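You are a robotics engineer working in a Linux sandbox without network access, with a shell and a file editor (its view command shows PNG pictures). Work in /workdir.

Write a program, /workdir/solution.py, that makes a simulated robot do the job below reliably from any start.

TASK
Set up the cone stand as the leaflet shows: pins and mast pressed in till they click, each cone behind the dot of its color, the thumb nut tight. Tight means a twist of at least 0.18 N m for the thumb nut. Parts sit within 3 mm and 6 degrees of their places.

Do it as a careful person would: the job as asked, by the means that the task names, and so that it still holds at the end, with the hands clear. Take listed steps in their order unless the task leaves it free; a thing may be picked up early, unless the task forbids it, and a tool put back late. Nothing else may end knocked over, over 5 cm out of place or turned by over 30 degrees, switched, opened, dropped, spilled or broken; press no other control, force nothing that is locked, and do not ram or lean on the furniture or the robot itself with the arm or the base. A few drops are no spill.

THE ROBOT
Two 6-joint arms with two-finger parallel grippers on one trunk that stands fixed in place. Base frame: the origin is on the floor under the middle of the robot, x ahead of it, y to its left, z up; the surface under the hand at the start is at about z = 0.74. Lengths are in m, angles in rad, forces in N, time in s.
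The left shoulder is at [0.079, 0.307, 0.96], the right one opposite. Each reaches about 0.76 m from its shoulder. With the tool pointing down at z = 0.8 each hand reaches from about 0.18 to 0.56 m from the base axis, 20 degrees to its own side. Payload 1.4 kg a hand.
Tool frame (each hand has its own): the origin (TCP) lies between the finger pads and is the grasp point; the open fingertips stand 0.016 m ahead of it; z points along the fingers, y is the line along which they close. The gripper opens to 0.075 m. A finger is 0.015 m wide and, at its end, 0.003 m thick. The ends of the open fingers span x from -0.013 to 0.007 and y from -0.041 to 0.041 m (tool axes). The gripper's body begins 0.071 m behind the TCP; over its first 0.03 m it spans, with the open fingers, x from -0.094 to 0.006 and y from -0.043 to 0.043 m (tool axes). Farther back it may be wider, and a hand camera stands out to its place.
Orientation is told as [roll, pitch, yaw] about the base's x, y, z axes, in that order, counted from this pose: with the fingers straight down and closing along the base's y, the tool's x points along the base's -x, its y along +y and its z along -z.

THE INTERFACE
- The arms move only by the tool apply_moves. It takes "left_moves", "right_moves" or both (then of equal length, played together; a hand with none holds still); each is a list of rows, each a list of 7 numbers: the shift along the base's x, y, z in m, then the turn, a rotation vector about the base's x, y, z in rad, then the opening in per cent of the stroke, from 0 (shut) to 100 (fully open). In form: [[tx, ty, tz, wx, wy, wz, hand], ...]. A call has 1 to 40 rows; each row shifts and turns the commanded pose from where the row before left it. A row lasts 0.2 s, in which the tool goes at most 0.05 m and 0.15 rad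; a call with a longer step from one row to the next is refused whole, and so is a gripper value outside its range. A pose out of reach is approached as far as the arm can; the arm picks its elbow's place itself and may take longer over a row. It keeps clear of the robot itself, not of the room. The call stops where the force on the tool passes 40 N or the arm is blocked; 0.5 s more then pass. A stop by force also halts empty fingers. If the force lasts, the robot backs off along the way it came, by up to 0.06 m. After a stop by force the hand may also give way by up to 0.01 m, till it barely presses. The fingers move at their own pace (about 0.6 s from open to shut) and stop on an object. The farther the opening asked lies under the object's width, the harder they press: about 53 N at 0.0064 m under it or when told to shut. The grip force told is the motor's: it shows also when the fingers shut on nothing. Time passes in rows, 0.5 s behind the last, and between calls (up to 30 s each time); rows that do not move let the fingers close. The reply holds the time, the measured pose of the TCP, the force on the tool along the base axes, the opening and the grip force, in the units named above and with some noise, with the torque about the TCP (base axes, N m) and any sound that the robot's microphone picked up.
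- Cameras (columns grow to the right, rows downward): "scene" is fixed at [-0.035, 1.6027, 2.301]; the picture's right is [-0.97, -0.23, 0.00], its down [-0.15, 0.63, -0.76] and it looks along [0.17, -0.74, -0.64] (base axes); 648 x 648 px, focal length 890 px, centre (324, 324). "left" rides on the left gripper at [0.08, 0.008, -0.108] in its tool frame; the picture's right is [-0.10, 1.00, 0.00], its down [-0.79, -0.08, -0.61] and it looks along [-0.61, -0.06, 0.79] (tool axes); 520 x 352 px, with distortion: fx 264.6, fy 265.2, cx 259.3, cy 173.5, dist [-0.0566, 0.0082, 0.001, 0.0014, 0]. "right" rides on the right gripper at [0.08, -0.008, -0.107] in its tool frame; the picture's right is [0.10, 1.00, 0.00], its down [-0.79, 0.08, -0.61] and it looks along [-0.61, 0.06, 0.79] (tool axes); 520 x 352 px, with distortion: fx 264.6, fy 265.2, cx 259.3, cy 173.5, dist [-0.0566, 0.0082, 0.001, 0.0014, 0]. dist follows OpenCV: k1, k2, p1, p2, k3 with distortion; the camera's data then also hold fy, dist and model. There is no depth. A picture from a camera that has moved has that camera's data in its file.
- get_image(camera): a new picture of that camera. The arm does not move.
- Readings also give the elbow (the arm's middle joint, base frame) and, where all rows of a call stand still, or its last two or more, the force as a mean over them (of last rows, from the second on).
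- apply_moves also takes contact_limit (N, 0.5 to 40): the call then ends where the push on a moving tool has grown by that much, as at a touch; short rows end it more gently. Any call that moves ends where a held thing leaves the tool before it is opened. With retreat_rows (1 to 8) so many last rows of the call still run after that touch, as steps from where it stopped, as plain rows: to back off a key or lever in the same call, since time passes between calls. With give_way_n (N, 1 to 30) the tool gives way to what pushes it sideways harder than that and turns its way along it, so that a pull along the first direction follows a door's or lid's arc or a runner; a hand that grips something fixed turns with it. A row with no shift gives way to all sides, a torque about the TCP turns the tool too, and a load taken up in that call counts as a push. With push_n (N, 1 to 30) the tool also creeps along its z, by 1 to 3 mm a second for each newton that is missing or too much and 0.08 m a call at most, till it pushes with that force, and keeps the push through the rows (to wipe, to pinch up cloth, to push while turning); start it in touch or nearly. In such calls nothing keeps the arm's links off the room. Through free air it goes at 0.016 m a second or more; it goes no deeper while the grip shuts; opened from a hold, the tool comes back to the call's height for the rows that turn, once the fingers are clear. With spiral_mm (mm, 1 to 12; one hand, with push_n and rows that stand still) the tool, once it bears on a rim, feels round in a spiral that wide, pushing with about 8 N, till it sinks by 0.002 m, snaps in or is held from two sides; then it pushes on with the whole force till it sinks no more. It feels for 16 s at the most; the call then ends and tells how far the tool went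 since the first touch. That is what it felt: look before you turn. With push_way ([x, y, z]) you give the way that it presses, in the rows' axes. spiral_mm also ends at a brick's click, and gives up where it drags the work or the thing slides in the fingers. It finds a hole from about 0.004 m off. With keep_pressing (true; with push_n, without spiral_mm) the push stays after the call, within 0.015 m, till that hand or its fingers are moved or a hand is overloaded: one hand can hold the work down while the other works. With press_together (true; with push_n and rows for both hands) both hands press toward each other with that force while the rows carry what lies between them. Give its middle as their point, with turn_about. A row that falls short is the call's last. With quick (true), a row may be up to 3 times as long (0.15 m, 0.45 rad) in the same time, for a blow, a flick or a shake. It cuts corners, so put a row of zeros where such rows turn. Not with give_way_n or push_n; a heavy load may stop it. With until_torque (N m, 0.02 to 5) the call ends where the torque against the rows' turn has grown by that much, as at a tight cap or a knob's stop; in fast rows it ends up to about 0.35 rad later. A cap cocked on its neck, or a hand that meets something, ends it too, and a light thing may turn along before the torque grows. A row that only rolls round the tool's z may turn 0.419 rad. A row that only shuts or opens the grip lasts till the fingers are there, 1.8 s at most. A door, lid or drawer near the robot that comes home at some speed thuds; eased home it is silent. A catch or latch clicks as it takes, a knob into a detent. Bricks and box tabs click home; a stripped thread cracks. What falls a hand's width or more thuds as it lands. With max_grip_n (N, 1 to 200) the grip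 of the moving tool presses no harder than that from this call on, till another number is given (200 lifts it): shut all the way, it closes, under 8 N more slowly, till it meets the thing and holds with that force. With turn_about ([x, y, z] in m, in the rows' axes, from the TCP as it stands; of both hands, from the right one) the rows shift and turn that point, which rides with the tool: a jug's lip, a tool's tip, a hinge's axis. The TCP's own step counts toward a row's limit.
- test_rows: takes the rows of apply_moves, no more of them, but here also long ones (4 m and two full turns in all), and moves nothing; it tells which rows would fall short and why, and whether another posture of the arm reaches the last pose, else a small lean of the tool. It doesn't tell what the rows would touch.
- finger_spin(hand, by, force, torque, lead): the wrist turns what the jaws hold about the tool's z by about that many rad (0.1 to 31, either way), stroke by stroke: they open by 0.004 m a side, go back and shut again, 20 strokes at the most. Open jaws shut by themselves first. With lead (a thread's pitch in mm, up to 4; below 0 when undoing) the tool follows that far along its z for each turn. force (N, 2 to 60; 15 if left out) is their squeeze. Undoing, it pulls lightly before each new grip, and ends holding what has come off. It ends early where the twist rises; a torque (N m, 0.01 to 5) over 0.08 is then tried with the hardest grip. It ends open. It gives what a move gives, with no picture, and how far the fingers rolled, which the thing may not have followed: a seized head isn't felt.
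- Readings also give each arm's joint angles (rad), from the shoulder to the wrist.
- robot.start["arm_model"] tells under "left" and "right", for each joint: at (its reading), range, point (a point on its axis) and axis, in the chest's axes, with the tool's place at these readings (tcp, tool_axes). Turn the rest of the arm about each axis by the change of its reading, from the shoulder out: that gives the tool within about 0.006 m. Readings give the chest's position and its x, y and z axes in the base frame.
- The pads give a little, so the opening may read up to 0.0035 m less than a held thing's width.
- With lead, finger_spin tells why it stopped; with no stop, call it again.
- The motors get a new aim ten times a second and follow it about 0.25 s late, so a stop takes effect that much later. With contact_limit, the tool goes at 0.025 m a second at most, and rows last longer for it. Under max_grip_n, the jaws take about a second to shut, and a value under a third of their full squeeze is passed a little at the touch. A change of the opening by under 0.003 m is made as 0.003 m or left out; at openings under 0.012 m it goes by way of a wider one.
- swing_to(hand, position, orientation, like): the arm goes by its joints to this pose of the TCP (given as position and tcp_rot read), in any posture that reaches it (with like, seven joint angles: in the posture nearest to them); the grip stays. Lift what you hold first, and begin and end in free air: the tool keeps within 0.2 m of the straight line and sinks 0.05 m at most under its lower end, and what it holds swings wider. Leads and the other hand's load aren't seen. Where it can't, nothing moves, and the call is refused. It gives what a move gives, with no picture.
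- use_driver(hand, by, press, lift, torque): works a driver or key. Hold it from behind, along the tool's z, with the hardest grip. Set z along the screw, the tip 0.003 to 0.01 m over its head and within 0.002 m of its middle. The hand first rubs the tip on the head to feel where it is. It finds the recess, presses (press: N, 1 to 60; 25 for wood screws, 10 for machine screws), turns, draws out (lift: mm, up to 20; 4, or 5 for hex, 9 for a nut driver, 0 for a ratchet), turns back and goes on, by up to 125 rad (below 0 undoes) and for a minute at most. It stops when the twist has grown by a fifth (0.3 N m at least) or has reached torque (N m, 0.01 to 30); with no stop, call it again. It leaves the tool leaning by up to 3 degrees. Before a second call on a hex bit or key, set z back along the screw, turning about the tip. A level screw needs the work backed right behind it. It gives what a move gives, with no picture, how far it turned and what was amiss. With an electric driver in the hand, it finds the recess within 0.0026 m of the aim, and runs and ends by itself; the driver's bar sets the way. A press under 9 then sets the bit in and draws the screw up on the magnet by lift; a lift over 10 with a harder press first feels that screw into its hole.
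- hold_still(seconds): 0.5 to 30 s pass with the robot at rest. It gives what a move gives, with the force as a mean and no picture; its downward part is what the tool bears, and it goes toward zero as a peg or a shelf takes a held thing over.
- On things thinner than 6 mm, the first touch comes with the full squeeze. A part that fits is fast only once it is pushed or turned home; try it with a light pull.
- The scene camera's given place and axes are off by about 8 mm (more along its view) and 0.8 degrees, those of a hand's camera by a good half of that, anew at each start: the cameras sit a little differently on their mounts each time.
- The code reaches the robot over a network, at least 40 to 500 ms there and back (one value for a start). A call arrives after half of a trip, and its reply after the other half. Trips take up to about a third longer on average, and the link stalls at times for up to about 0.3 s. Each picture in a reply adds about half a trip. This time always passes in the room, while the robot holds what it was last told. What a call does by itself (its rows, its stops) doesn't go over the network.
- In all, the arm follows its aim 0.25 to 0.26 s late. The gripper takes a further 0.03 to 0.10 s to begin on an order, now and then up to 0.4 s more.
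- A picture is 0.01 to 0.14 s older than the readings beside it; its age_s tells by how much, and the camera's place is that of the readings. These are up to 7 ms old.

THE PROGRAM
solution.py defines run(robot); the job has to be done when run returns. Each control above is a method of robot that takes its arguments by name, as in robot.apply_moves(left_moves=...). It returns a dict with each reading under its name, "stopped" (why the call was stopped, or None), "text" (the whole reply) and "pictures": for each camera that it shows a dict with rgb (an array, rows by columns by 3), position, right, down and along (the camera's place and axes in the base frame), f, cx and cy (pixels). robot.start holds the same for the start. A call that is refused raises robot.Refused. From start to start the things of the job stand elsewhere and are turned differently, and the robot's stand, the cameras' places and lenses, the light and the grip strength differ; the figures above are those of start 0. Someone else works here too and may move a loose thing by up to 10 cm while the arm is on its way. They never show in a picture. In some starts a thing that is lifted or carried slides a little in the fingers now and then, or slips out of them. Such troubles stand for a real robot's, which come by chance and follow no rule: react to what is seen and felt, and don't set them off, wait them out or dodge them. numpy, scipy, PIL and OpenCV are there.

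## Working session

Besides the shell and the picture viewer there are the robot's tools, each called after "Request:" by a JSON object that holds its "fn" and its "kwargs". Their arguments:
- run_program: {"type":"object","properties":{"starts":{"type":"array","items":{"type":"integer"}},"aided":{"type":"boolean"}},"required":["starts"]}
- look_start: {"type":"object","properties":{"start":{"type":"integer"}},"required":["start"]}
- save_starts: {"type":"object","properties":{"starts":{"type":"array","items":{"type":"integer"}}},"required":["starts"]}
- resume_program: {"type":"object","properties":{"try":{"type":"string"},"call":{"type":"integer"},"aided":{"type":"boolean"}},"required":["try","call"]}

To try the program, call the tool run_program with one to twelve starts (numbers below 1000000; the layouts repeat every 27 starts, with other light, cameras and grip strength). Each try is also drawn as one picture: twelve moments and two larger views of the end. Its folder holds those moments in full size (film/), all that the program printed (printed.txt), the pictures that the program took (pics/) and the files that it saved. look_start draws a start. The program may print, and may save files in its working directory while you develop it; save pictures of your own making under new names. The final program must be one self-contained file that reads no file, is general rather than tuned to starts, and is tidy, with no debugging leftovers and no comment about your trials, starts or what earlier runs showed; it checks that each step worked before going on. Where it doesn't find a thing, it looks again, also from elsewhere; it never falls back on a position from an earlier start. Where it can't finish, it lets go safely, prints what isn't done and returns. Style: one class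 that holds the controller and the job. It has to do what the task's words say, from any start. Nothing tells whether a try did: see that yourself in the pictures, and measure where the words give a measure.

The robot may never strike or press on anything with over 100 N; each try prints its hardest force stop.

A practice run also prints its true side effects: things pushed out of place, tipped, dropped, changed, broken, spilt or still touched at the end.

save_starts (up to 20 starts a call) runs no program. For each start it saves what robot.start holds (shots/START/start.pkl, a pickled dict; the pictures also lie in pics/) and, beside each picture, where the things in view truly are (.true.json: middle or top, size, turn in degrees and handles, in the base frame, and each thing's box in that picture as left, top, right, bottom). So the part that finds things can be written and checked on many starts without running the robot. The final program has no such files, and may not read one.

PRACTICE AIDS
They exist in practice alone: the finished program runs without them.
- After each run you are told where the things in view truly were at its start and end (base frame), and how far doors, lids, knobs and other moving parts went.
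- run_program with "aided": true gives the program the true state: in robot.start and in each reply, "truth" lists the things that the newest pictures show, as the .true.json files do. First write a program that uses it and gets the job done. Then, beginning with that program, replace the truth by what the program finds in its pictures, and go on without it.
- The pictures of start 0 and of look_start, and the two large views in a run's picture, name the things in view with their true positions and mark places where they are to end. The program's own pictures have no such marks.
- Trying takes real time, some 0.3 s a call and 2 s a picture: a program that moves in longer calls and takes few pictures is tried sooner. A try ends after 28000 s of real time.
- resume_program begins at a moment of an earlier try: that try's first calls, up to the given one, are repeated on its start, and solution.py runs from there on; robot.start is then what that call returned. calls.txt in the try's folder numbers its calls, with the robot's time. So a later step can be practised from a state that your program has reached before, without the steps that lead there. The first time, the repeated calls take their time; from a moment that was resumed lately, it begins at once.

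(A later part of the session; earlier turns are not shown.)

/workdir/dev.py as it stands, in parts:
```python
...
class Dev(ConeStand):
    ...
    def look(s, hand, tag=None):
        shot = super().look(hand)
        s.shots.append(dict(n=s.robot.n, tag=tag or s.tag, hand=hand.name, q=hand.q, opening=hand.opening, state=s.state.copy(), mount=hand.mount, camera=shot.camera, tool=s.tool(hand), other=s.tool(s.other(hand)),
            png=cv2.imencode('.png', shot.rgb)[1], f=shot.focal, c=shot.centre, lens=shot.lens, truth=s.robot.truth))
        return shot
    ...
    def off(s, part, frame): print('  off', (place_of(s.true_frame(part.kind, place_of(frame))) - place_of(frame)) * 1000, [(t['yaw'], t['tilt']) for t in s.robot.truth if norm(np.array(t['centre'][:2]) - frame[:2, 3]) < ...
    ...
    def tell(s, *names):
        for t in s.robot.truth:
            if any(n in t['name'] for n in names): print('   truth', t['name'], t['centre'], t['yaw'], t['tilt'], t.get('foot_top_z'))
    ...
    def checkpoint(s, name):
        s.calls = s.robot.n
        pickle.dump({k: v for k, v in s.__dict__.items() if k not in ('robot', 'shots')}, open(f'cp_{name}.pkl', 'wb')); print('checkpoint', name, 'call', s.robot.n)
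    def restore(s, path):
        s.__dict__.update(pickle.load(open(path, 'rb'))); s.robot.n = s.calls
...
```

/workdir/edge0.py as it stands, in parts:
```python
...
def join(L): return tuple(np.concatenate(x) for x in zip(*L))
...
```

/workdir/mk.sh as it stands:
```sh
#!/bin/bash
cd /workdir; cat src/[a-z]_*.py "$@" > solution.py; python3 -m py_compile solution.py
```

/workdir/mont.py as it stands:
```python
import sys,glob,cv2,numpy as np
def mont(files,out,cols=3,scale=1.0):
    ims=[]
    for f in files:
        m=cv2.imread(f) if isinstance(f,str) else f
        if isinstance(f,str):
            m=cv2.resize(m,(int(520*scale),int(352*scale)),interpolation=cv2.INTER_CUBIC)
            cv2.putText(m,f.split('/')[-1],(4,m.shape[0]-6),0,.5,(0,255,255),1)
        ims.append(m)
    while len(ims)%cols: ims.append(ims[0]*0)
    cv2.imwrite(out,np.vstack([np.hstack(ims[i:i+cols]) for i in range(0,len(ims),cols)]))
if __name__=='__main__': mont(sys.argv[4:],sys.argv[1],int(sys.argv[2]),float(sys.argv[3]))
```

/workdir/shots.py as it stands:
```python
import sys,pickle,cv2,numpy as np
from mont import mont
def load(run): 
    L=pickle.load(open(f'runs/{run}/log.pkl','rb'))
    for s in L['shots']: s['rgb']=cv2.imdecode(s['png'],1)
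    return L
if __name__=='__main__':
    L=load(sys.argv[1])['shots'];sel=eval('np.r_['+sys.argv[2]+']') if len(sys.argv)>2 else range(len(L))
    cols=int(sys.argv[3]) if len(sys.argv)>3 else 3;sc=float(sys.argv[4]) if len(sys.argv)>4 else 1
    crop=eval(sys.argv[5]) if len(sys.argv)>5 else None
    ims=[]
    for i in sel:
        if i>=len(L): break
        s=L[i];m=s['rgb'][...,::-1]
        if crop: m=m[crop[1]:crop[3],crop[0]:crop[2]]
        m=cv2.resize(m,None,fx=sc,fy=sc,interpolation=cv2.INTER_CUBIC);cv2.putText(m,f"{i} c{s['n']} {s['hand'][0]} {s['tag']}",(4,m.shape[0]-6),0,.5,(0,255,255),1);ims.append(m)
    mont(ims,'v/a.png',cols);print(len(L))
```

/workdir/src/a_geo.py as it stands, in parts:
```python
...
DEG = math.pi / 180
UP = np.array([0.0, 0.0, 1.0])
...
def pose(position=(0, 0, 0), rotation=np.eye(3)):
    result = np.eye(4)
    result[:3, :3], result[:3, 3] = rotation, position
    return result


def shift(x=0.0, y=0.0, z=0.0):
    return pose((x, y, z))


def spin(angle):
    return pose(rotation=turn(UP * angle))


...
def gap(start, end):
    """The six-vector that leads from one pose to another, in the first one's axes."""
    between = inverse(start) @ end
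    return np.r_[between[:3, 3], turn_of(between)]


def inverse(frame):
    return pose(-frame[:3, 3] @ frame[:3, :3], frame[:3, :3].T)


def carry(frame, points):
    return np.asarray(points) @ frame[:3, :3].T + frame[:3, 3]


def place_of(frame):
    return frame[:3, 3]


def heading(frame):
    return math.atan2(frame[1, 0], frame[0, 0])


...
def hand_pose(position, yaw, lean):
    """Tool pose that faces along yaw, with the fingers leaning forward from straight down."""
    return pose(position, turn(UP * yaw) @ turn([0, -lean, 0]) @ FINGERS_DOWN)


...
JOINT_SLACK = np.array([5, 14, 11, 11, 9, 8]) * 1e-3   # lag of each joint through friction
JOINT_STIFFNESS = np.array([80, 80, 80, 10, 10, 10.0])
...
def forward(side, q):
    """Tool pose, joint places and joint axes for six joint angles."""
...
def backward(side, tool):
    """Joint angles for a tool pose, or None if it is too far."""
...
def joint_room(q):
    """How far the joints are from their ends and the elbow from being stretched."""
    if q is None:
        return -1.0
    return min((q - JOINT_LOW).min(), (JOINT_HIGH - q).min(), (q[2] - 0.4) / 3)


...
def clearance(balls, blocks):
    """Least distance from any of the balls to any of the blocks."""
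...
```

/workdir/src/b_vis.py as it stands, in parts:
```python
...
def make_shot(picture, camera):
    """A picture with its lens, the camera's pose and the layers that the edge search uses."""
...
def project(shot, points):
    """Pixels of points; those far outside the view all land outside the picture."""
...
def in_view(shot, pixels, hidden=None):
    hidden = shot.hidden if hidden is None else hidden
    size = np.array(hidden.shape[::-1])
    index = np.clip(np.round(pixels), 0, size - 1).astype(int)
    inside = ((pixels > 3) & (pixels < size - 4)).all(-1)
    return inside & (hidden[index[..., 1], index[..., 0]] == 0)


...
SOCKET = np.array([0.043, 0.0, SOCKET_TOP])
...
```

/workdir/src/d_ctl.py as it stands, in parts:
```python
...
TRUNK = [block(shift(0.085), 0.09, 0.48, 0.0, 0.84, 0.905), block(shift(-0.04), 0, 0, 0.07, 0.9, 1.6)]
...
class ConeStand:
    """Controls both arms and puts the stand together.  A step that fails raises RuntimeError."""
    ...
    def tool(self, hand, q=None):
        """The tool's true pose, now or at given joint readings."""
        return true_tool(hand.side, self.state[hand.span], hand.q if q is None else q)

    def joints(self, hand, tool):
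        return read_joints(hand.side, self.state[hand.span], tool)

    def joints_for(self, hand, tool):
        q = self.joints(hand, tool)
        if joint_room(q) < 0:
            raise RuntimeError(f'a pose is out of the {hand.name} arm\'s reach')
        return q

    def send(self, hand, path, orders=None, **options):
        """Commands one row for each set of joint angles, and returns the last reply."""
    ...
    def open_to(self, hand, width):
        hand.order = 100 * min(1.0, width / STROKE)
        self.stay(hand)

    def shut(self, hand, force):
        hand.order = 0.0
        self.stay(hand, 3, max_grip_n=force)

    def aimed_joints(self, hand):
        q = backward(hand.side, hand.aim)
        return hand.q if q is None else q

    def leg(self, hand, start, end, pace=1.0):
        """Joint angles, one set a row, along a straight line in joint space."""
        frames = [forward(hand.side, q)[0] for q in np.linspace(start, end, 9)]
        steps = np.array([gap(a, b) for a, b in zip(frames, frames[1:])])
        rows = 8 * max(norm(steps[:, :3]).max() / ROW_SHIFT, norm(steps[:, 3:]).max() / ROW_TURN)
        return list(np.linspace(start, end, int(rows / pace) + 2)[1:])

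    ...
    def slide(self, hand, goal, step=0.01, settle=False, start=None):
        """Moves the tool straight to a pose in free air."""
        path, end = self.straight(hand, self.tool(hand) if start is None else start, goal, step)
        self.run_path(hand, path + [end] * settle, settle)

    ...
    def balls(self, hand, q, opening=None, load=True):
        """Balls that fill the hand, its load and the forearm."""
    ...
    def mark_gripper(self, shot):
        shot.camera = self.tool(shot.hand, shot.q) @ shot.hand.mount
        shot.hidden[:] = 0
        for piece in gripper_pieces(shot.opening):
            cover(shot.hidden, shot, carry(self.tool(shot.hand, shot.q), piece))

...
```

```bash
cd /workdir; head -22 runs/014_start4/printed.txt; python3 shots.py 014_start4 0:12 4 1.5 "(140,40,400,300)"
```

```text
-100 40
[199 t398] near left [445.1  57.7 970.9] F [-0.3  0.   0.2] T [ 0. -4.  3.] open 25.0
  off [ 1.   0.6 -0.5] [(-77.0, 1)]
[203 t405] bear 3 off [-1.5  0.2 -2.5] rot [ 0.3  0.6 -0. ] dq [ 0.7  5.8 -0.9  6.9 -2.5  0.8] F [-2.7  3.8 -1.8] T [ 3. -2.  0.] open 25.0
  off [-1.   1.6 -1.5] [(-78.0, 2)]
[204 t407] bear 3 off [-1.5  0.3 -5.4] rot [ 0.1  0.8 -0.1] dq [-1.3  4.4 12.  -4.8 -7.5 -2.2] F [ 2.4 -2.2  2.9] T [ 0.  2. -3.] open 24.6
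  off [ 0.   0.6 -5.5] [(-79.0, 0)]
checkpoint on call 207
stroke 0 off [-0.7  4.2 -7.4] rot [0.1 1.5 0.2] F [-8.   4.9 -5.2] T [  1. -15.  12.] open 24.6
stroke 0 off [ 2.3  2.8 -6.9] rot [-0.6  1.4  0. ] F [-11.6   5.6  -5.2] T [ 3. -3.  8.] open 24.6
  off [-1.   0.6 -6.5] [(157.0, 0)]
[211 t420] bear 0 off [ 2.7  1.6 -0.3] rot [ 1.1 -0.3  0.2] dq [  1.5  16.6 -29.5  17.2  20.    1.9] F [ 5.1 -1.2  1.8] T [ 8. 11. -1.] open 24.6
  off [ 0.   0.6 -6.5] [(156.0, 0)]
stroke 1 off [ 0.6  2.8 -5.2] rot [0.3 0.3 0.4] F [-6.1  2.8  0. ] T [ -6. -12.  16.] open 24.8
stroke 1 off [ 3.6  1.7 -4.7] rot [0.3 0.7 0.2] F [ 4.9 -2.4  4.5] T [ 7. -5. 10.] open 24.8
  off [ 0.   0.6 -6.5] [(35.0, 0)]
[219 t438] bear 0 off [3.4 1.  1.8] rot [ 0.6 -0.6 -0. ] dq [ -0.5  10.6 -26.5  12.2  13.   -3.1] F [-1.7  1.2 -1.8] T [  4. -20.   3.] open 24.8
  off [ 0.   0.6 -6.5] [(35.0, 0)]
stroke 2 off [ 0.1  3.4 -5.9] rot [0.3 0.4 0.6] F [-2.9  2.   1.3] T [ 3. -6. 12.] open 25.0
stroke 2 off [ 3.3  3.4 -6.3] rot [0.2 0.6 0.6] F [-9.2  4.9 -0.2] T [ 0. -6. 10.] open 25.0
  off [ 0.   0.6 -6.5] [(-87.0, 0)]
[227 t455] bear 0 off [2.7 1.4 1.8] rot [ 0.4 -0.5  0.2] dq [ -1.5   5.6 -17.5   7.2  11.    0.9] F [-3.2  1.2  0.1] T [ 1. -6.  7.] open 25.0
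21
```

View /workdir/v/a.png

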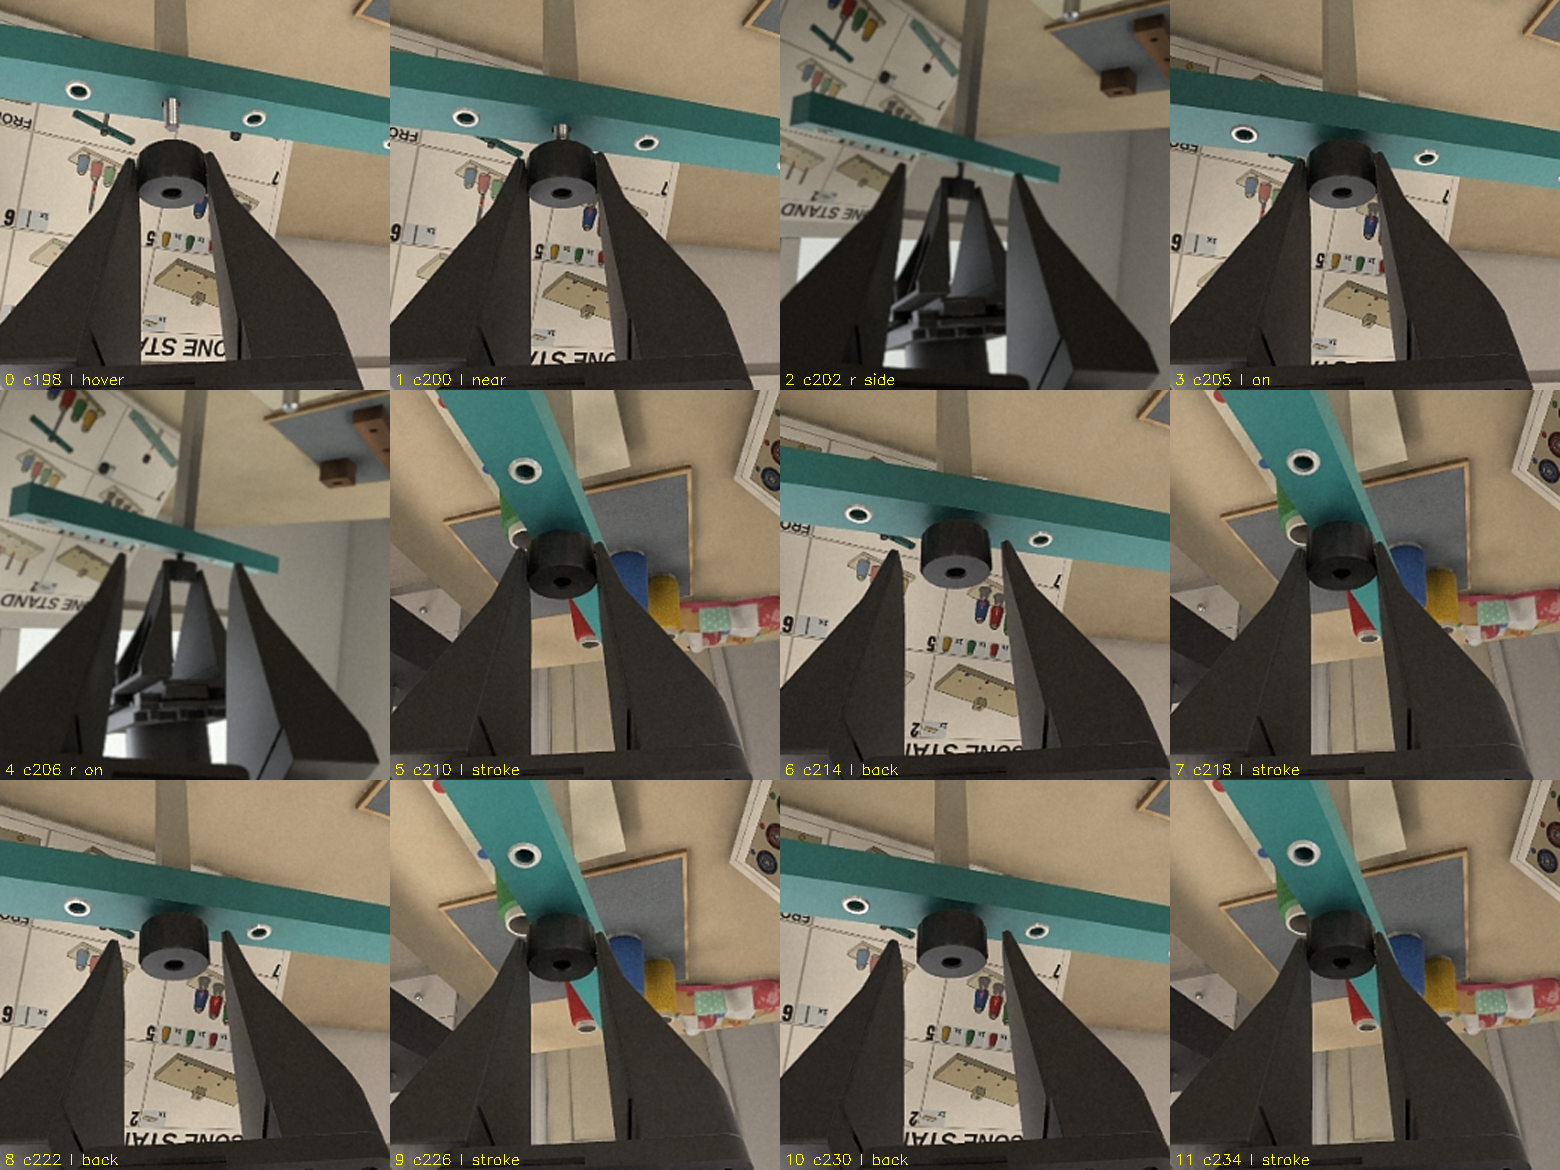

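```bash
cd /workdir
cat > x7.py <<'EOF'
def experiment(s):
    s.restore('/workdir/runs/014_start4/cp_strokes.pkl')
    L, R = s.hands; n = L.load
    p = carry(s.base, SOCKET + (0, 0, 0.166)); top = pose(p)
    g = inverse(n.grip); y0 = heading(g) - math.pi
    hi, lo = 23 * DEG - y0, -100 * DEG - y0
    a = hi; z = -0.0085; p1 = p + (0.001, 0.002, 0)
    for stroke in range(14):
        parts = 1 if stroke < 7 else 4
        for part in range(parts):
            b = hi + (lo - hi) * (part + 1) / parts
            angles = np.linspace(a, b, int(abs(a - b) / 0.12) + 2)
            qs = [s.joints_for(L, pose(p1 + UP * z) @ spin(t) @ g) for t in angles]
            path = [q + 0.85 * JOINT_SLACK * np.clip((q - q0) / 0.004, -1, 1) for q0, q in zip(qs, qs[1:])]
            r = s.send(L, s.leg(L, s.aimed_joints(L), path[0])[:-1] + path + path[-1:] * 2); a = b
            t = pose(p + UP * z) @ spin(a) @ g; d = gap(t @ n.grip, s.tool(L) @ n.grip)
            qc = s.aimed_joints(L); _, P, A = forward(-1, L.q); J = np.vstack([np.cross(A, p - P).T, A.T]); W = np.linalg.solve(J.T, JOINT_STIFFNESS * (qc - backward(-1, L.read)))
            print(f'stroke {stroke} off {(place_of(s.tool(L) @ n.grip) - p) * 1000} rot {d[3:] / DEG} W {W[:3]} {W[3:]*100} T {L.torque * 100} open {L.opening * 1000:.1f} grip {r["left_grip_force"]}')
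        if stroke > 5: s.look(L, 'stroke'); s.off(n, top); s.tell('stand base')
        z = max(z - 0.00034, -0.012)
        s.open_to(L, 0.037)
        qs = [s.joints_for(L, pose(p1 + UP * z) @ spin(t) @ g) for t in np.linspace(a, hi, int(abs(a - hi) / 0.12) + 2)]; a = hi
        s.send(L, [q + 0.85 * JOINT_SLACK * np.clip((q - q0) / 0.004, -1, 1) for q0, q in zip(qs, qs[1:])])
        s.shut(L, 20)
        if stroke == 7: s.checkpoint('neartight')
    s.open_to(L, 0.037); s.slide(L, shift(z=0.04) @ s.tool(L))
EOF
./mk.sh dev.py x7.py
```

```text
(no output)
```

Request:
{"fn": "resume_program", "kwargs": {"try": "014_start4", "call": 271, "aided": true}}

```text
start 4: the program ran to its end; ended at 770 s after 87 calls; force stops 0; side effects: none; picture: runs/015_start4/film.png
truly, at the start (base frame, m): cone stand base middle [0.404, 0.06, 0.762], turned -88.0 degrees; cone holder middle [0.225, 0.417, 0.762], turned 111.0 degrees; yellow thread cone middle [0.485, -0.32, 0.791], turned -89.0 degrees; cone holder middle [0.263, 0.011, 0.755], turned -118.0 degrees; green thread cone middle [0.394, -0.166, 0.791], turned 23.0 degrees; cone holder middle [0.21, 0.331, 0.759], turned -92.0 degrees; red thread cone middle [0.385, -0.312, 0.791], turned -89.0 degrees; cone holder middle [0.289, 0.602, 0.755], turned -48.0 degrees; blue thread cone middle [0.476, -0.186, 0.791], turned 6.0 degrees; thread guide bar middle [0.293, -0.321, 0.756], turned 98.0 degrees; spool pin middle [0.386, 0.475, 0.793], turned -90.0 degrees; spool pin middle [0.386, 0.415, 0.793], turned -90.0 degrees; spool pin middle [0.386, 0.355, 0.793], turned -90.0 degrees; spool pin middle [0.386, 0.295, 0.793], turned -90.0 degrees; square mast middle [0.466, 0.415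, 0.843], turned -90.0 degrees; thumb nut middle [0.461, 0.315, 0.755], turned -90.0 degrees
truly, at the end (base frame, m): cone stand base middle [0.404, 0.06, 0.762], turned -88.0 degrees; cone holder middle [0.225, 0.417, 0.762], turned 111.0 degrees; yellow thread cone middle [0.485, -0.32, 0.791], turned -89.0 degrees; cone holder middle [0.392, -0.048, 0.776], turned -116.0 degrees; green thread cone middle [0.391, -0.048, 0.807], turned 22.0 degrees; cone holder middle [0.21, 0.331, 0.759], turned -92.0 degrees; red thread cone middle [0.385, -0.312, 0.791], turned -89.0 degrees; cone holder middle [0.289, 0.602, 0.755], turned -48.0 degrees; blue thread cone middle [0.448, -0.249, 0.791], turned 7.0 degrees; thread guide bar middle [0.446, 0.062, 0.931], turned -88.0 degrees; spool pin middle [0.386, 0.475, 0.793], turned -90.0 degrees; spool pin middle [0.386, 0.415, 0.793], turned -90.0 degrees; spool pin middle [0.386, 0.096, 0.79], turned -91.0 degrees; square mast middle [0.447, 0.062, 0.856], turned -88.0 degrees; thumb nut middle [0.447, 0.062, 0.947], turned -88.0 degrees; leaflet middle [0.695, 0.054, 0.873], turned -97.0 degrees
[ 3.7  2.6 -8.9] rot [-0.  -0.2  1.1] W [-18.7  14.7 -11.7] [-381.8 -569.5 -110.7] T [ 9.  5. 14.] open 24.5 grip 19.1
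stroke 10 off [ 4.   0.  -8.7] rot [-0.2 -0.5  1.4] W [-2.4  3.2 -2.5] [-78.9 -71.8 -38. ] T [ 3. -3. 25.] open 25.0 grip 21.4
stroke 10 off [  1.9   3.9 -10.3] rot [-0.6  0.5  1.6] W [-5.6  4.  -5.4] [-134.7 -164.3   -4.9] T [ 7. -9. 27.] open 25.0 grip 22.3
stroke 10 off [ 3.4  4.1 -8.8] rot [-0.4  0.5  1.8] W [-15.3   8.  -10.5] [-266.  -388.4   72.9] T [ 4. -6. 27.] open 24.6 grip 20.3
  off [ -1.    0.6 -11.5] [(-86.0, 0)]
   truth cone stand base [0.404, 0.06, 0.762] -88.0 0 [0.74, 0.785]
stroke 11 off [ 3.2  2.3 -8.8] rot [ 0.1 -0.7  1. ] W [-7.3  7.2 -4.9] [-185.5 -224.   -68.5] T [13.  1. 13.] open 24.6 grip 18.8
stroke 11 off [  3.    1.1 -10.2] rot [-0.1 -0.2  1.1] W [-1.3  2.3 -1.9] [-56.1 -41.  -31.1] T [-2. -7. 19.] open 25.0 grip 20.4
stroke 11 off [ 2.   3.  -9.5] rot [-0.3  0.3  1.8] W [ 0.5  1.5 -2. ] [-42.9   3.4 -43.6] T [ 2. -7. 28.] open 25.0 grip 21.0
stroke 11 off [ 3.2  2.2 -9. ] rot [-0.4  0.2  1.5] W [-21.1  10.4 -13.4] [-341.9 -537.8  118.5] T [ 9.  0. 24.] open 24.8 grip 19.9
  off [ -1.    0.6 -11.5] [(-87.0, 0)]
   truth cone stand base [0.404, 0.06, 0.762] -88.0 0 [0.74, 0.785]
stroke 12 off [ 3.1  2.7 -8.9] rot [ 0.2 -0.5  1.2] W [-10.9   9.8  -7.1] [-252.4 -336.3  -86. ] T [ 6.  4. 18.] open 24.6 grip 19.9
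stroke 12 off [ 2.8  1.3 -9.7] rot [-0.1 -0.1  1.4] W [-1.9  2.8 -2.5] [-72.1 -65.2 -35.9] T [-9. -8. 24.] open 25.0 grip 20.9
stroke 12 off [ 1.7  2.2 -9.8] rot [-0.4  0.4  1.6] W [-5.3  4.4 -5. ] [-136.3 -154.3  -10.7] T [ 1.  0. 23.] open 25.0 grip 22.3
stroke 12 off [ 3.2  2.1 -9.5] rot [-0.5  0.2  1.9] W [-21.6  11.  -13.7] [-351.6 -550.4  117.8] T [ 7.  5. 25.] open 24.8 grip 20.3
  off [ -1.    0.6 -11.5] [(-87.0, 0)]
   truth cone stand base [0.404, 0.06, 0.762] -88.0 0 [0.74, 0.785]
stroke 13 off [ 3.9  2.4 -8.6] rot [ 0.3 -0.5  1. ] W [-15.   12.8  -9.6] [-333.  -457.4 -103.2] T [ 9. -2. 18.] open 24.6 grip 18.7
stroke 13 off [ 3.4  0.9 -9.5] rot [-0.1 -0.2  1.4] W [-1.4  2.6 -1.9] [-62.4 -45.3 -37.6] T [-4. -8. 24.] open 25.0 grip 21.3
stroke 13 off [ 2.   3.1 -9.3] rot [-0.5  0.1  1.7] W [-2.8  2.6 -3.5] [-81.7 -85.4 -22.4] T [ 3. -3. 24.] open 25.0 grip 21.1
stroke 13 off [ 3.6  3.  -9.3] rot [-0.2  0.1  1.8] W [-5.1  3.1 -4.6] [-100.9 -125.9   -2.1] T [ 4. -9. 33.] open 24.6 grip 19.7
  off [  0.    0.6 -11.5] [(-88.0, 0)]
   truth cone stand base [0.404, 0.06, 0.762] -88.0 0 [0.74, 0.785]
```

```bash
cd /workdir; cat runs/015_start4/printed.txt
```

```text
stroke 0 off [ 3.4  1.9 -6.7] rot [0.3 0.2 0.5] W [ 0.5  0.9 -1.2] [-26.   19.7 -23.2] T [9. 6. 7.] open 24.2 grip 17.2
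stroke 1 off [ 3.2  0.8 -7.8] rot [0.2 0.4 0.5] W [-4.5  3.8 -4. ] [-114.3 -108.    11.2] T [ 4. -8.  3.] open 25.1 grip 16.6
stroke 2 off [ 3.5  0.7 -6.8] rot [0.2 0.4 0.2] W [-15.5   8.5 -10.5] [-274.1 -397.9   94.7] T [ -2. -10.   8.] open 24.3 grip 16.4
stroke 3 off [ 2.7  0.2 -8. ] rot [ 0.1 -0.1  0.2] W [-9.   5.4 -6.4] [-167.3 -227.5   50.9] T [-1. -5.  3.] open 24.8 grip 16.0
stroke 4 off [ 3.1  0.7 -8.9] rot [-0.1  0.1  0.2] W [-17.3   8.5 -10.8] [-277.9 -438.   113.8] T [  3. -17.   5.] open 25.0 grip 16.7
stroke 5 off [ 3.3  0.5 -7.9] rot [-0.   0.1  0.3] W [-21.2  10.6 -13.3] [-342.4 -541.6  140. ] T [ 2. -5.  1.] open 24.2 grip 15.8
stroke 6 off [ 3.8  0.8 -8.6] rot [-0.3  0.3 -0. ] W [-38.5  17.8 -22.8] [-585.1 -983.5  272. ] T [  7. -27.  12.] open 25.1 grip 17.3
  off [  0.    0.6 -11.5] [(-117.0, 0)]
   truth cone stand base [0.404, 0.06, 0.762] -88.0 0 [0.74, 0.785]
stroke 7 off [ 2.8  2.8 -7.2] rot [-0.  -0.5  0.9] W [-9.6  8.5 -6.5] [-224.1 -301.1  -71.5] T [-6. -1.  9.] open 24.2 grip 16.1
stroke 7 off [ 2.6  0.8 -7.9] rot [ 0.1 -0.   0.4] W [-3.8  3.7 -3.7] [-107.5 -117.4  -17.9] T [-4. -6.  3.] open 24.3 grip 16.1
stroke 7 off [ 3.6  0.8 -7.9] rot [0.2 0.2 0.5] W [-8.7  6.  -6.9] [-192.3 -243.8   24.7] T [  2. -11.  10.] open 24.2 grip 16.5
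stroke 7 off [ 3.7 -0.2 -7.6] rot [-0.1  0.3 -0.1] W [-42.1  19.6 -25.3] [ -642.1 -1083.2   297.3] T [ -4. -24.   5.] open 24.2 grip 16.3
  off [  0.    0.6 -11.5] [(118.0, 0)]
   truth cone stand base [0.404, 0.06, 0.762] -88.0 0 [0.74, 0.785]
checkpoint neartight call 308
stroke 8 off [ 1.4  2.7 -8.4] rot [0.2 0.  0.6] W [-14.   11.8  -9.3] [-310.3 -439.9  -92.6] T [8. 4. 4.] open 25.0 grip 16.8
stroke 8 off [ 1.5  2.1 -8.9] rot [-0.1  0.4  0.5] W [-5.7  4.7 -4.8] [-138.2 -174.7  -15.3] T [-1. -5. 10.] open 25.0 grip 16.2
stroke 8 off [ 2.7  1.9 -9.5] rot [-0.1  0.2  0.1] W [-8.2  4.9 -6.3] [-165.8 -227.7   33.9] T [  3. -16.   5.] open 25.0 grip 16.5
stroke 8 off [ 3.2  0.8 -8.6] rot [0.1 0.4 0.3] W [-21.8  10.9 -13.8] [-355.5 -556.6  141.3] T [ 5. -9.  6.] open 25.0 grip 16.9
  off [ -1.    0.6 -11.5] [(-4.0, 0)]
   truth cone stand base [0.404, 0.06, 0.762] -88.0 0 [0.74, 0.785]
stroke 9 off [ 2.1  2.3 -8.6] rot [0.2 0.1 0.5] W [-19.2  15.5 -12.4] [-408.2 -595.4 -112. ] T [-4. -4. 11.] open 24.8 grip 16.7
stroke 9 off [ 2.1  2.  -9.2] rot [0.  0.2 0.6] W [-3.2  3.4 -3.3] [ -97.4 -103.2  -20.7] T [ 4. -4. 12.] open 24.8 grip 16.6
stroke 9 off [ 2.1  3.  -9.8] rot [-0.3  0.   1.2] W [-1.1  1.6 -2.4] [-48.8 -38.  -22.6] T [ 4. -7. 19.] open 25.0 grip 17.6
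stroke 9 off [ 3.3  3.6 -9.6] rot [-0.4  0.4  1.6] W [-10.7   5.8  -7.7] [-191.1 -270.1   42.6] T [ 9. -8. 24.] open 25.0 grip 19.1
  off [ -1.    0.6 -11.5] [(-84.0, 0)]
   truth cone stand base [0.404, 0.06, 0.762] -88.0 0 [0.74, 0.785]
stroke 10 off [ 3.7  2.6 -8.9] rot [-0.  -0.2  1.1] W [-18.7  14.7 -11.7] [-381.8 -569.5 -110.7] T [ 9.  5. 14.] open 24.5 grip 19.1
stroke 10 off [ 4.   0.  -8.7] rot [-0.2 -0.5  1.4] W [-2.4  3.2 -2.5] [-78.9 -71.8 -38. ] T [ 3. -3. 25.] open 25.0 grip 21.4
stroke 10 off [  1.9   3.9 -10.3] rot [-0.6  0.5  1.6] W [-5.6  4.  -5.4] [-134.7 -164.3   -4.9] T [ 7. -9. 27.] open 25.0 grip 22.3
stroke 10 off [ 3.4  4.1 -8.8] rot [-0.4  0.5  1.8] W [-15.3   8.  -10.5] [-266.  -388.4   72.9] T [ 4. -6. 27.] open 24.6 grip 20.3
  off [ -1.    0.6 -11.5] [(-86.0, 0)]
   truth cone stand base [0.404, 0.06, 0.762] -88.0 0 [0.74, 0.785]
stroke 11 off [ 3.2  2.3 -8.8] rot [ 0.1 -0.7  1. ] W [-7.3  7.2 -4.9] [-185.5 -224.   -68.5] T [13.  1. 13.] open 24.6 grip 18.8
stroke 11 off [  3.    1.1 -10.2] rot [-0.1 -0.2  1.1] W [-1.3  2.3 -1.9] [-56.1 -41.  -31.1] T [-2. -7. 19.] open 25.0 grip 20.4
stroke 11 off [ 2.   3.  -9.5] rot [-0.3  0.3  1.8] W [ 0.5  1.5 -2. ] [-42.9   3.4 -43.6] T [ 2. -7. 28.] open 25.0 grip 21.0
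stroke 11 off [ 3.2  2.2 -9. ] rot [-0.4  0.2  1.5] W [-21.1  10.4 -13.4] [-341.9 -537.8  118.5] T [ 9.  0. 24.] open 24.8 grip 19.9
  off [ -1.    0.6 -11.5] [(-87.0, 0)]
   truth cone stand base [0.404, 0.06, 0.762] -88.0 0 [0.74, 0.785]
stroke 12 off [ 3.1  2.7 -8.9] rot [ 0.2 -0.5  1.2] W [-10.9   9.8  -7.1] [-252.4 -336.3  -86. ] T [ 6.  4. 18.] open 24.6 grip 19.9
stroke 12 off [ 2.8  1.3 -9.7] rot [-0.1 -0.1  1.4] W [-1.9  2.8 -2.5] [-72.1 -65.2 -35.9] T [-9. -8. 24.] open 25.0 grip 20.9
stroke 12 off [ 1.7  2.2 -9.8] rot [-0.4  0.4  1.6] W [-5.3  4.4 -5. ] [-136.3 -154.3  -10.7] T [ 1.  0. 23.] open 25.0 grip 22.3
stroke 12 off [ 3.2  2.1 -9.5] rot [-0.5  0.2  1.9] W [-21.6  11.  -13.7] [-351.6 -550.4  117.8] T [ 7.  5. 25.] open 24.8 grip 20.3
  off [ -1.    0.6 -11.5] [(-87.0, 0)]
   truth cone stand base [0.404, 0.06, 0.762] -88.0 0 [0.74, 0.785]
stroke 13 off [ 3.9  2.4 -8.6] rot [ 0.3 -0.5  1. ] W [-15.   12.8  -9.6] [-333.  -457.4 -103.2] T [ 9. -2. 18.] open 24.6 grip 18.7
stroke 13 off [ 3.4  0.9 -9.5] rot [-0.1 -0.2  1.4] W [-1.4  2.6 -1.9] [-62.4 -45.3 -37.6] T [-4. -8. 24.] open 25.0 grip 21.3
stroke 13 off [ 2.   3.1 -9.3] rot [-0.5  0.1  1.7] W [-2.8  2.6 -3.5] [-81.7 -85.4 -22.4] T [ 3. -3. 24.] open 25.0 grip 21.1
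stroke 13 off [ 3.6  3.  -9.3] rot [-0.2  0.1  1.8] W [-5.1  3.1 -4.6] [-100.9 -125.9   -2.1] T [ 4. -9. 33.] open 24.6 grip 19.7
  off [  0.    0.6 -11.5] [(-88.0, 0)]
   truth cone stand base [0.404, 0.06, 0.762] -88.0 0 [0.74, 0.785]
```

```bash
cd /workdir
cat > x8.py <<'EOF'
def experiment(s):
    s.restore('/workdir/runs/015_start4/cp_neartight.pkl')
    L, R = s.hands; n = L.load
    p = carry(s.base, SOCKET + (0, 0, 0.166)); top = pose(p)
    g = inverse(n.grip); y0 = heading(g) - math.pi
    hi, lo = 23 * DEG - y0, -100 * DEG - y0
    a = hi; z = -0.0112; p1 = p + (0.002, 0.002, 0)
    for stroke, force in enumerate((14, 20, 26, 32, 40, 48, 60, 60)):
        parts = 1 if stroke < 1 else 4
        for part in range(parts):
            b = hi + (lo - hi) * (part + 1) / parts
            angles = np.linspace(a, b, int(abs(a - b) / 0.12) + 2)
            qs = [s.joints_for(L, pose(p1 + UP * z) @ spin(t) @ g) for t in angles]
            path = [q + 0.85 * JOINT_SLACK * np.clip((q - q0) / 0.004, -1, 1) for q0, q in zip(qs, qs[1:])]
            r = s.send(L, s.leg(L, s.aimed_joints(L), path[0])[:-1] + path + path[-1:] * 3); a = b
            t = pose(p + UP * z) @ spin(a) @ g; d = gap(t @ n.grip, s.tool(L) @ n.grip)
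            print(f'{stroke} rot {d[3:] / DEG} Tz {L.torque[2] * 100:.0f} open {L.opening * 1000:.1f} grip {r["left_grip_force"]}')
        s.look(L, 'stroke'); s.off(n, top); s.tell('stand base')
        s.open_to(L, 0.037)
        qs = [s.joints_for(L, pose(p1 + UP * z) @ spin(t) @ g) for t in np.linspace(a, hi, int(abs(a - hi) / 0.12) + 2)]; a = hi
        s.send(L, [q + 0.85 * JOINT_SLACK * np.clip((q - q0) / 0.004, -1, 1) for q0, q in zip(qs, qs[1:])])
        s.shut(L, force)
    s.open_to(L, 0.037); s.slide(L, shift(z=0.04) @ s.tool(L))
EOF
./mk.sh dev.py x8.py
```

```text
(no output)
```

Request:
{"fn": "resume_program", "kwargs": {"try": "015_start4", "call": 308, "aided": true}}

```text
start 4: the program ran to its end; ended at 775 s after 52 calls; force stops 0; side effects: none; picture: runs/016_start4/film.png
truly, at the start (base frame, m): cone stand base middle [0.404, 0.06, 0.762], turned -88.0 degrees; cone holder middle [0.225, 0.417, 0.762], turned 111.0 degrees; yellow thread cone middle [0.485, -0.32, 0.791], turned -89.0 degrees; cone holder middle [0.263, 0.011, 0.755], turned -118.0 degrees; green thread cone middle [0.394, -0.166, 0.791], turned 23.0 degrees; cone holder middle [0.21, 0.331, 0.759], turned -92.0 degrees; red thread cone middle [0.385, -0.312, 0.791], turned -89.0 degrees; cone holder middle [0.289, 0.602, 0.755], turned -48.0 degrees; blue thread cone middle [0.476, -0.186, 0.791], turned 6.0 degrees; thread guide bar middle [0.293, -0.321, 0.756], turned 98.0 degrees; spool pin middle [0.386, 0.475, 0.793], turned -90.0 degrees; spool pin middle [0.386, 0.415, 0.793], turned -90.0 degrees; spool pin middle [0.386, 0.355, 0.793], turned -90.0 degrees; spool pin middle [0.386, 0.295, 0.793], turned -90.0 degrees;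 square mast middle [0.466, 0.415, 0.843], turned -90.0 degrees; thumb nut middle [0.461, 0.315, 0.755], turned -90.0 degrees
truly, at the end (base frame, m): cone stand base middle [0.404, 0.06, 0.762], turned -88.0 degrees; cone holder middle [0.225, 0.417, 0.762], turned 111.0 degrees; yellow thread cone middle [0.485, -0.32, 0.791], turned -89.0 degrees; cone holder middle [0.392, -0.048, 0.776], turned -116.0 degrees; green thread cone middle [0.391, -0.048, 0.807], turned 22.0 degrees; cone holder middle [0.21, 0.331, 0.759], turned -92.0 degrees; red thread cone middle [0.385, -0.312, 0.791], turned -89.0 degrees; cone holder middle [0.289, 0.602, 0.755], turned -48.0 degrees; blue thread cone middle [0.448, -0.249, 0.791], turned 7.0 degrees; thread guide bar middle [0.446, 0.062, 0.931], turned -88.0 degrees; spool pin middle [0.386, 0.475, 0.793], turned -90.0 degrees; spool pin middle [0.386, 0.415, 0.793], turned -90.0 degrees; spool pin middle [0.386, 0.096, 0.79], turned -91.0 degrees; square mast middle [0.447, 0.062, 0.856], turned -88.0 degrees; thumb nut middle [0.447, 0.062, 0.947], turned -105.0 degrees; leaflet middle [0.695, 0.054, 0.873], turned -97.0 degrees
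pen 25.0 grip 21.6
2 rot [-1.   0.4  1.5] Tz 26 open 24.8 grip 20.3
  off [  0.    0.6 -11.5] [(-86.0, 0)]
   truth cone stand base [0.404, 0.06, 0.762] -88.0 0 [0.74, 0.785]
3 rot [-0.  -0.6  2.2] Tz 33 open 25.0 grip 27.6
3 rot [-0.5 -0.1  2. ] Tz 35 open 25.0 grip 28.0
3 rot [-0.9  0.1  2.5] Tz 40 open 24.5 grip 25.8
3 rot [-0.8  0.4  1.8] Tz 32 open 24.0 grip 22.8
  off [  0.    0.6 -11.5] [(-95.0, 0)]
   truth cone stand base [0.404, 0.06, 0.762] -88.0 0 [0.74, 0.785]
4 rot [-0.5 -0.5  2.7] Tz 46 open 25.0 grip 33.8
4 rot [-0.7 -0.2  2.8] Tz 48 open 24.6 grip 32.9
4 rot [-1.   0.4  3. ] Tz 51 open 24.2 grip 30.1
4 rot [-1.1  0.9  1.6] Tz 32 open 23.8 grip 28.2
  off [  0.    0.6 -11.5] [(-98.0, 0)]
   truth cone stand base [0.404, 0.06, 0.762] -88.0 0 [0.74, 0.785]
5 rot [-0.2 -0.5  2.9] Tz 50 open 24.8 grip 37.7
5 rot [-0.7 -0.3  3. ] Tz 47 open 24.5 grip 31.6
5 rot [-0.9  0.3  2.7] Tz 44 open 24.0 grip 32.7
5 rot [-0.7  0.8  1.8] Tz 26 open 23.7 grip 31.9
  off [  0.    0.6 -11.5] [(-99.0, 0)]
   truth cone stand base [0.404, 0.06, 0.762] -88.0 0 [0.74, 0.785]
6 rot [-0.6 -0.4  3.7] Tz 66 open 24.3 grip 43.1
6 rot [-0.4 -0.8  3.1] Tz 59 open 23.8 grip 40.3
6 rot [-0.1 -1.6  1.1] Tz 39 open 23.4 grip 38.0
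   [357 t773] stopped in row 3 (left hand): the held thing left the tool; the commanded pose is now the measured one
6 rot [ 0.6 -1.5 17.9] Tz 4 open 1.0 grip 0.2
  off [  0.    0.6 -11.5] [(-105.0, 0)]
   truth cone stand base [0.404, 0.06, 0.762] -88.0 0 [0.74, 0.785]
Traceback (most recent call last):
  File "solution.py", line 984, in run
    try: experiment(s)
         ~~~~~~~~~~^^^
  File "solution.py", line 1007, in experiment
    s.send(L, [q + 0.85 * JOINT_SLACK * np.clip((q - q0) / 0.004, -1, 1) for q0, q in zip(qs, qs[1:])])
    ~~~~~~^^^^^^^^^^^^^^^^^^^^^^^^^^^^^^^^^^^^^^^^^^^^^^^^^^^^^^^^^^^^^^^^^^^^^^^^^^^^^^^^^^^^^^^^^^^^^
  File "solution.py", line 639, in send
    reply = self.apply(hand, rows, aim, **options)
  File "solution.py", line 646, in apply
    reply = dict(self.robot.apply_moves(**{hand.name + '_moves': rows}, **options))
                 ~~~~~~~~~~~~~~~~~~~~~~^^^^^^^^^^^^^^^^^^^^^^^^^^^^^^^^^^^^^^^^^^^
  File "solution.py", line 910, in call
    r = getattr(s.r, name)(**k)
Refused: row 1 steps farther than a row can; nothing moved
```

```bash
cd /workdir
python3 - <<'EOF'
import cv2
from mont import mont
mont([cv2.resize(cv2.imread(f'shots/{i}/pics/000_scene.png'),(260,260),interpolation=cv2.INTER_AREA) for i in range(24)],'v/a.png',6)
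EOF
cat > t11.py <<'EOF'
import pickle
for f in 'a_geo b_vis c_parts d_ctl'.split(): exec(open(f'src/{f}.py').read())
class R: start=pickle.load(open('shots/4/start.pkl','rb'))
s=ConeStand(R);h=s.hands[0]
xs,ys=np.meshgrid(np.arange(.16,.82,.02),np.arange(.72,-.1,-.02),indexing='ij');P=np.stack([xs,ys,xs*0+.75],-1).reshape(-1,3);cnt=0
for x,y,yaw,lean in((.29,.10,-20,-8),(.29,.28,0,-10),(.29,.47,15,-8),(.36,.47,15,14),(.40,.30,0,24),(.36,.14,-10,14)):
    T=hand_pose((x,y,1.0),yaw*DEG,lean*DEG);q=s.joints(h,T);print(joint_room(q),clearance(s.balls(h,q),np.array(TRUNK)))
    sh=make_shot(R.start['pictures']['left'],T@h.mount);sh.hand=h;sh.q=q;sh.opening=.075;s.mark_gripper(sh)
    cnt=cnt+np.all([in_view(sh,project(sh,P+o)) for o in((.025,0,.02),(-.025,0,0),(0,.025,0),(0,-.025,0))],0)
for x,r in zip(xs[::-1,0],cnt.reshape(xs.shape)[::-1]): print('%.2f'%x,''.join(str(v) if v else '.' for v in r))
EOF
python3 t11.py
```

```text
-0.051053762312029294 0.1238796112950005
-0.0040405876977307464 0.13378181999480532
-0.01961956078056737 0.1288662125203394
0.3355829073617065 0.1835803983850049
0.43892713364765196 0.1739376495610635
0.3353733752699377 0.1827943830341853
0.80 12222222333222211211111112223222222342222
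0.78 11222222233222211211111122222222223432222
0.76 11222222233322211321111122222222234432222
0.74 11122222223332211322111222222222344322221
0.72 11122222223332211322212222222222443322221
0.70 11122222223333212332222222223224443322221
0.68 11112222222333312332232222223244433222211
0.66 11112222222333322333333222223244433222211
0.64 .1111222222233322333433222223444333222111
0.62 .1111222222233322334433322224444332222111
0.60 .1211122222224432344443322234443332221111
0.58 ..121122233334432344443332344443443321111
0.56 1.112233333334433445555445454433433332111
0.54 11211433333333433445555555554433433333222
0.52 11121243333333433445555555554333433332232
0.50 11122133233333333445555665554333333333323
0.48 11112223322222222334456665543334333333333
0.46 11112223333222212334455555422334333333332
0.44 11112223333322211223455555422222222433332
0.42 11111222333332221223444344422222223333322
0.40 1111122233333332.112333333312232333333322
0.38 21111222222222221123333333321212333333222
0.36 2222..11122222222233333333332222222332222
0.34 11111111222222222133333333332322222221222
0.32 11111121222222222222333333333322222222111
0.30 11111112222222222222222333333222222222122
0.28 11111112222222222222222223333222222222222
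0.26 11111112222222222222222221122222222222221
0.24 11111111222222222111111111111222222222221
0.22 11111111111...........1111111112222222211
0.20 111111........................11122222111
0.18 1..................................111111
0.16 .....................................1111
```

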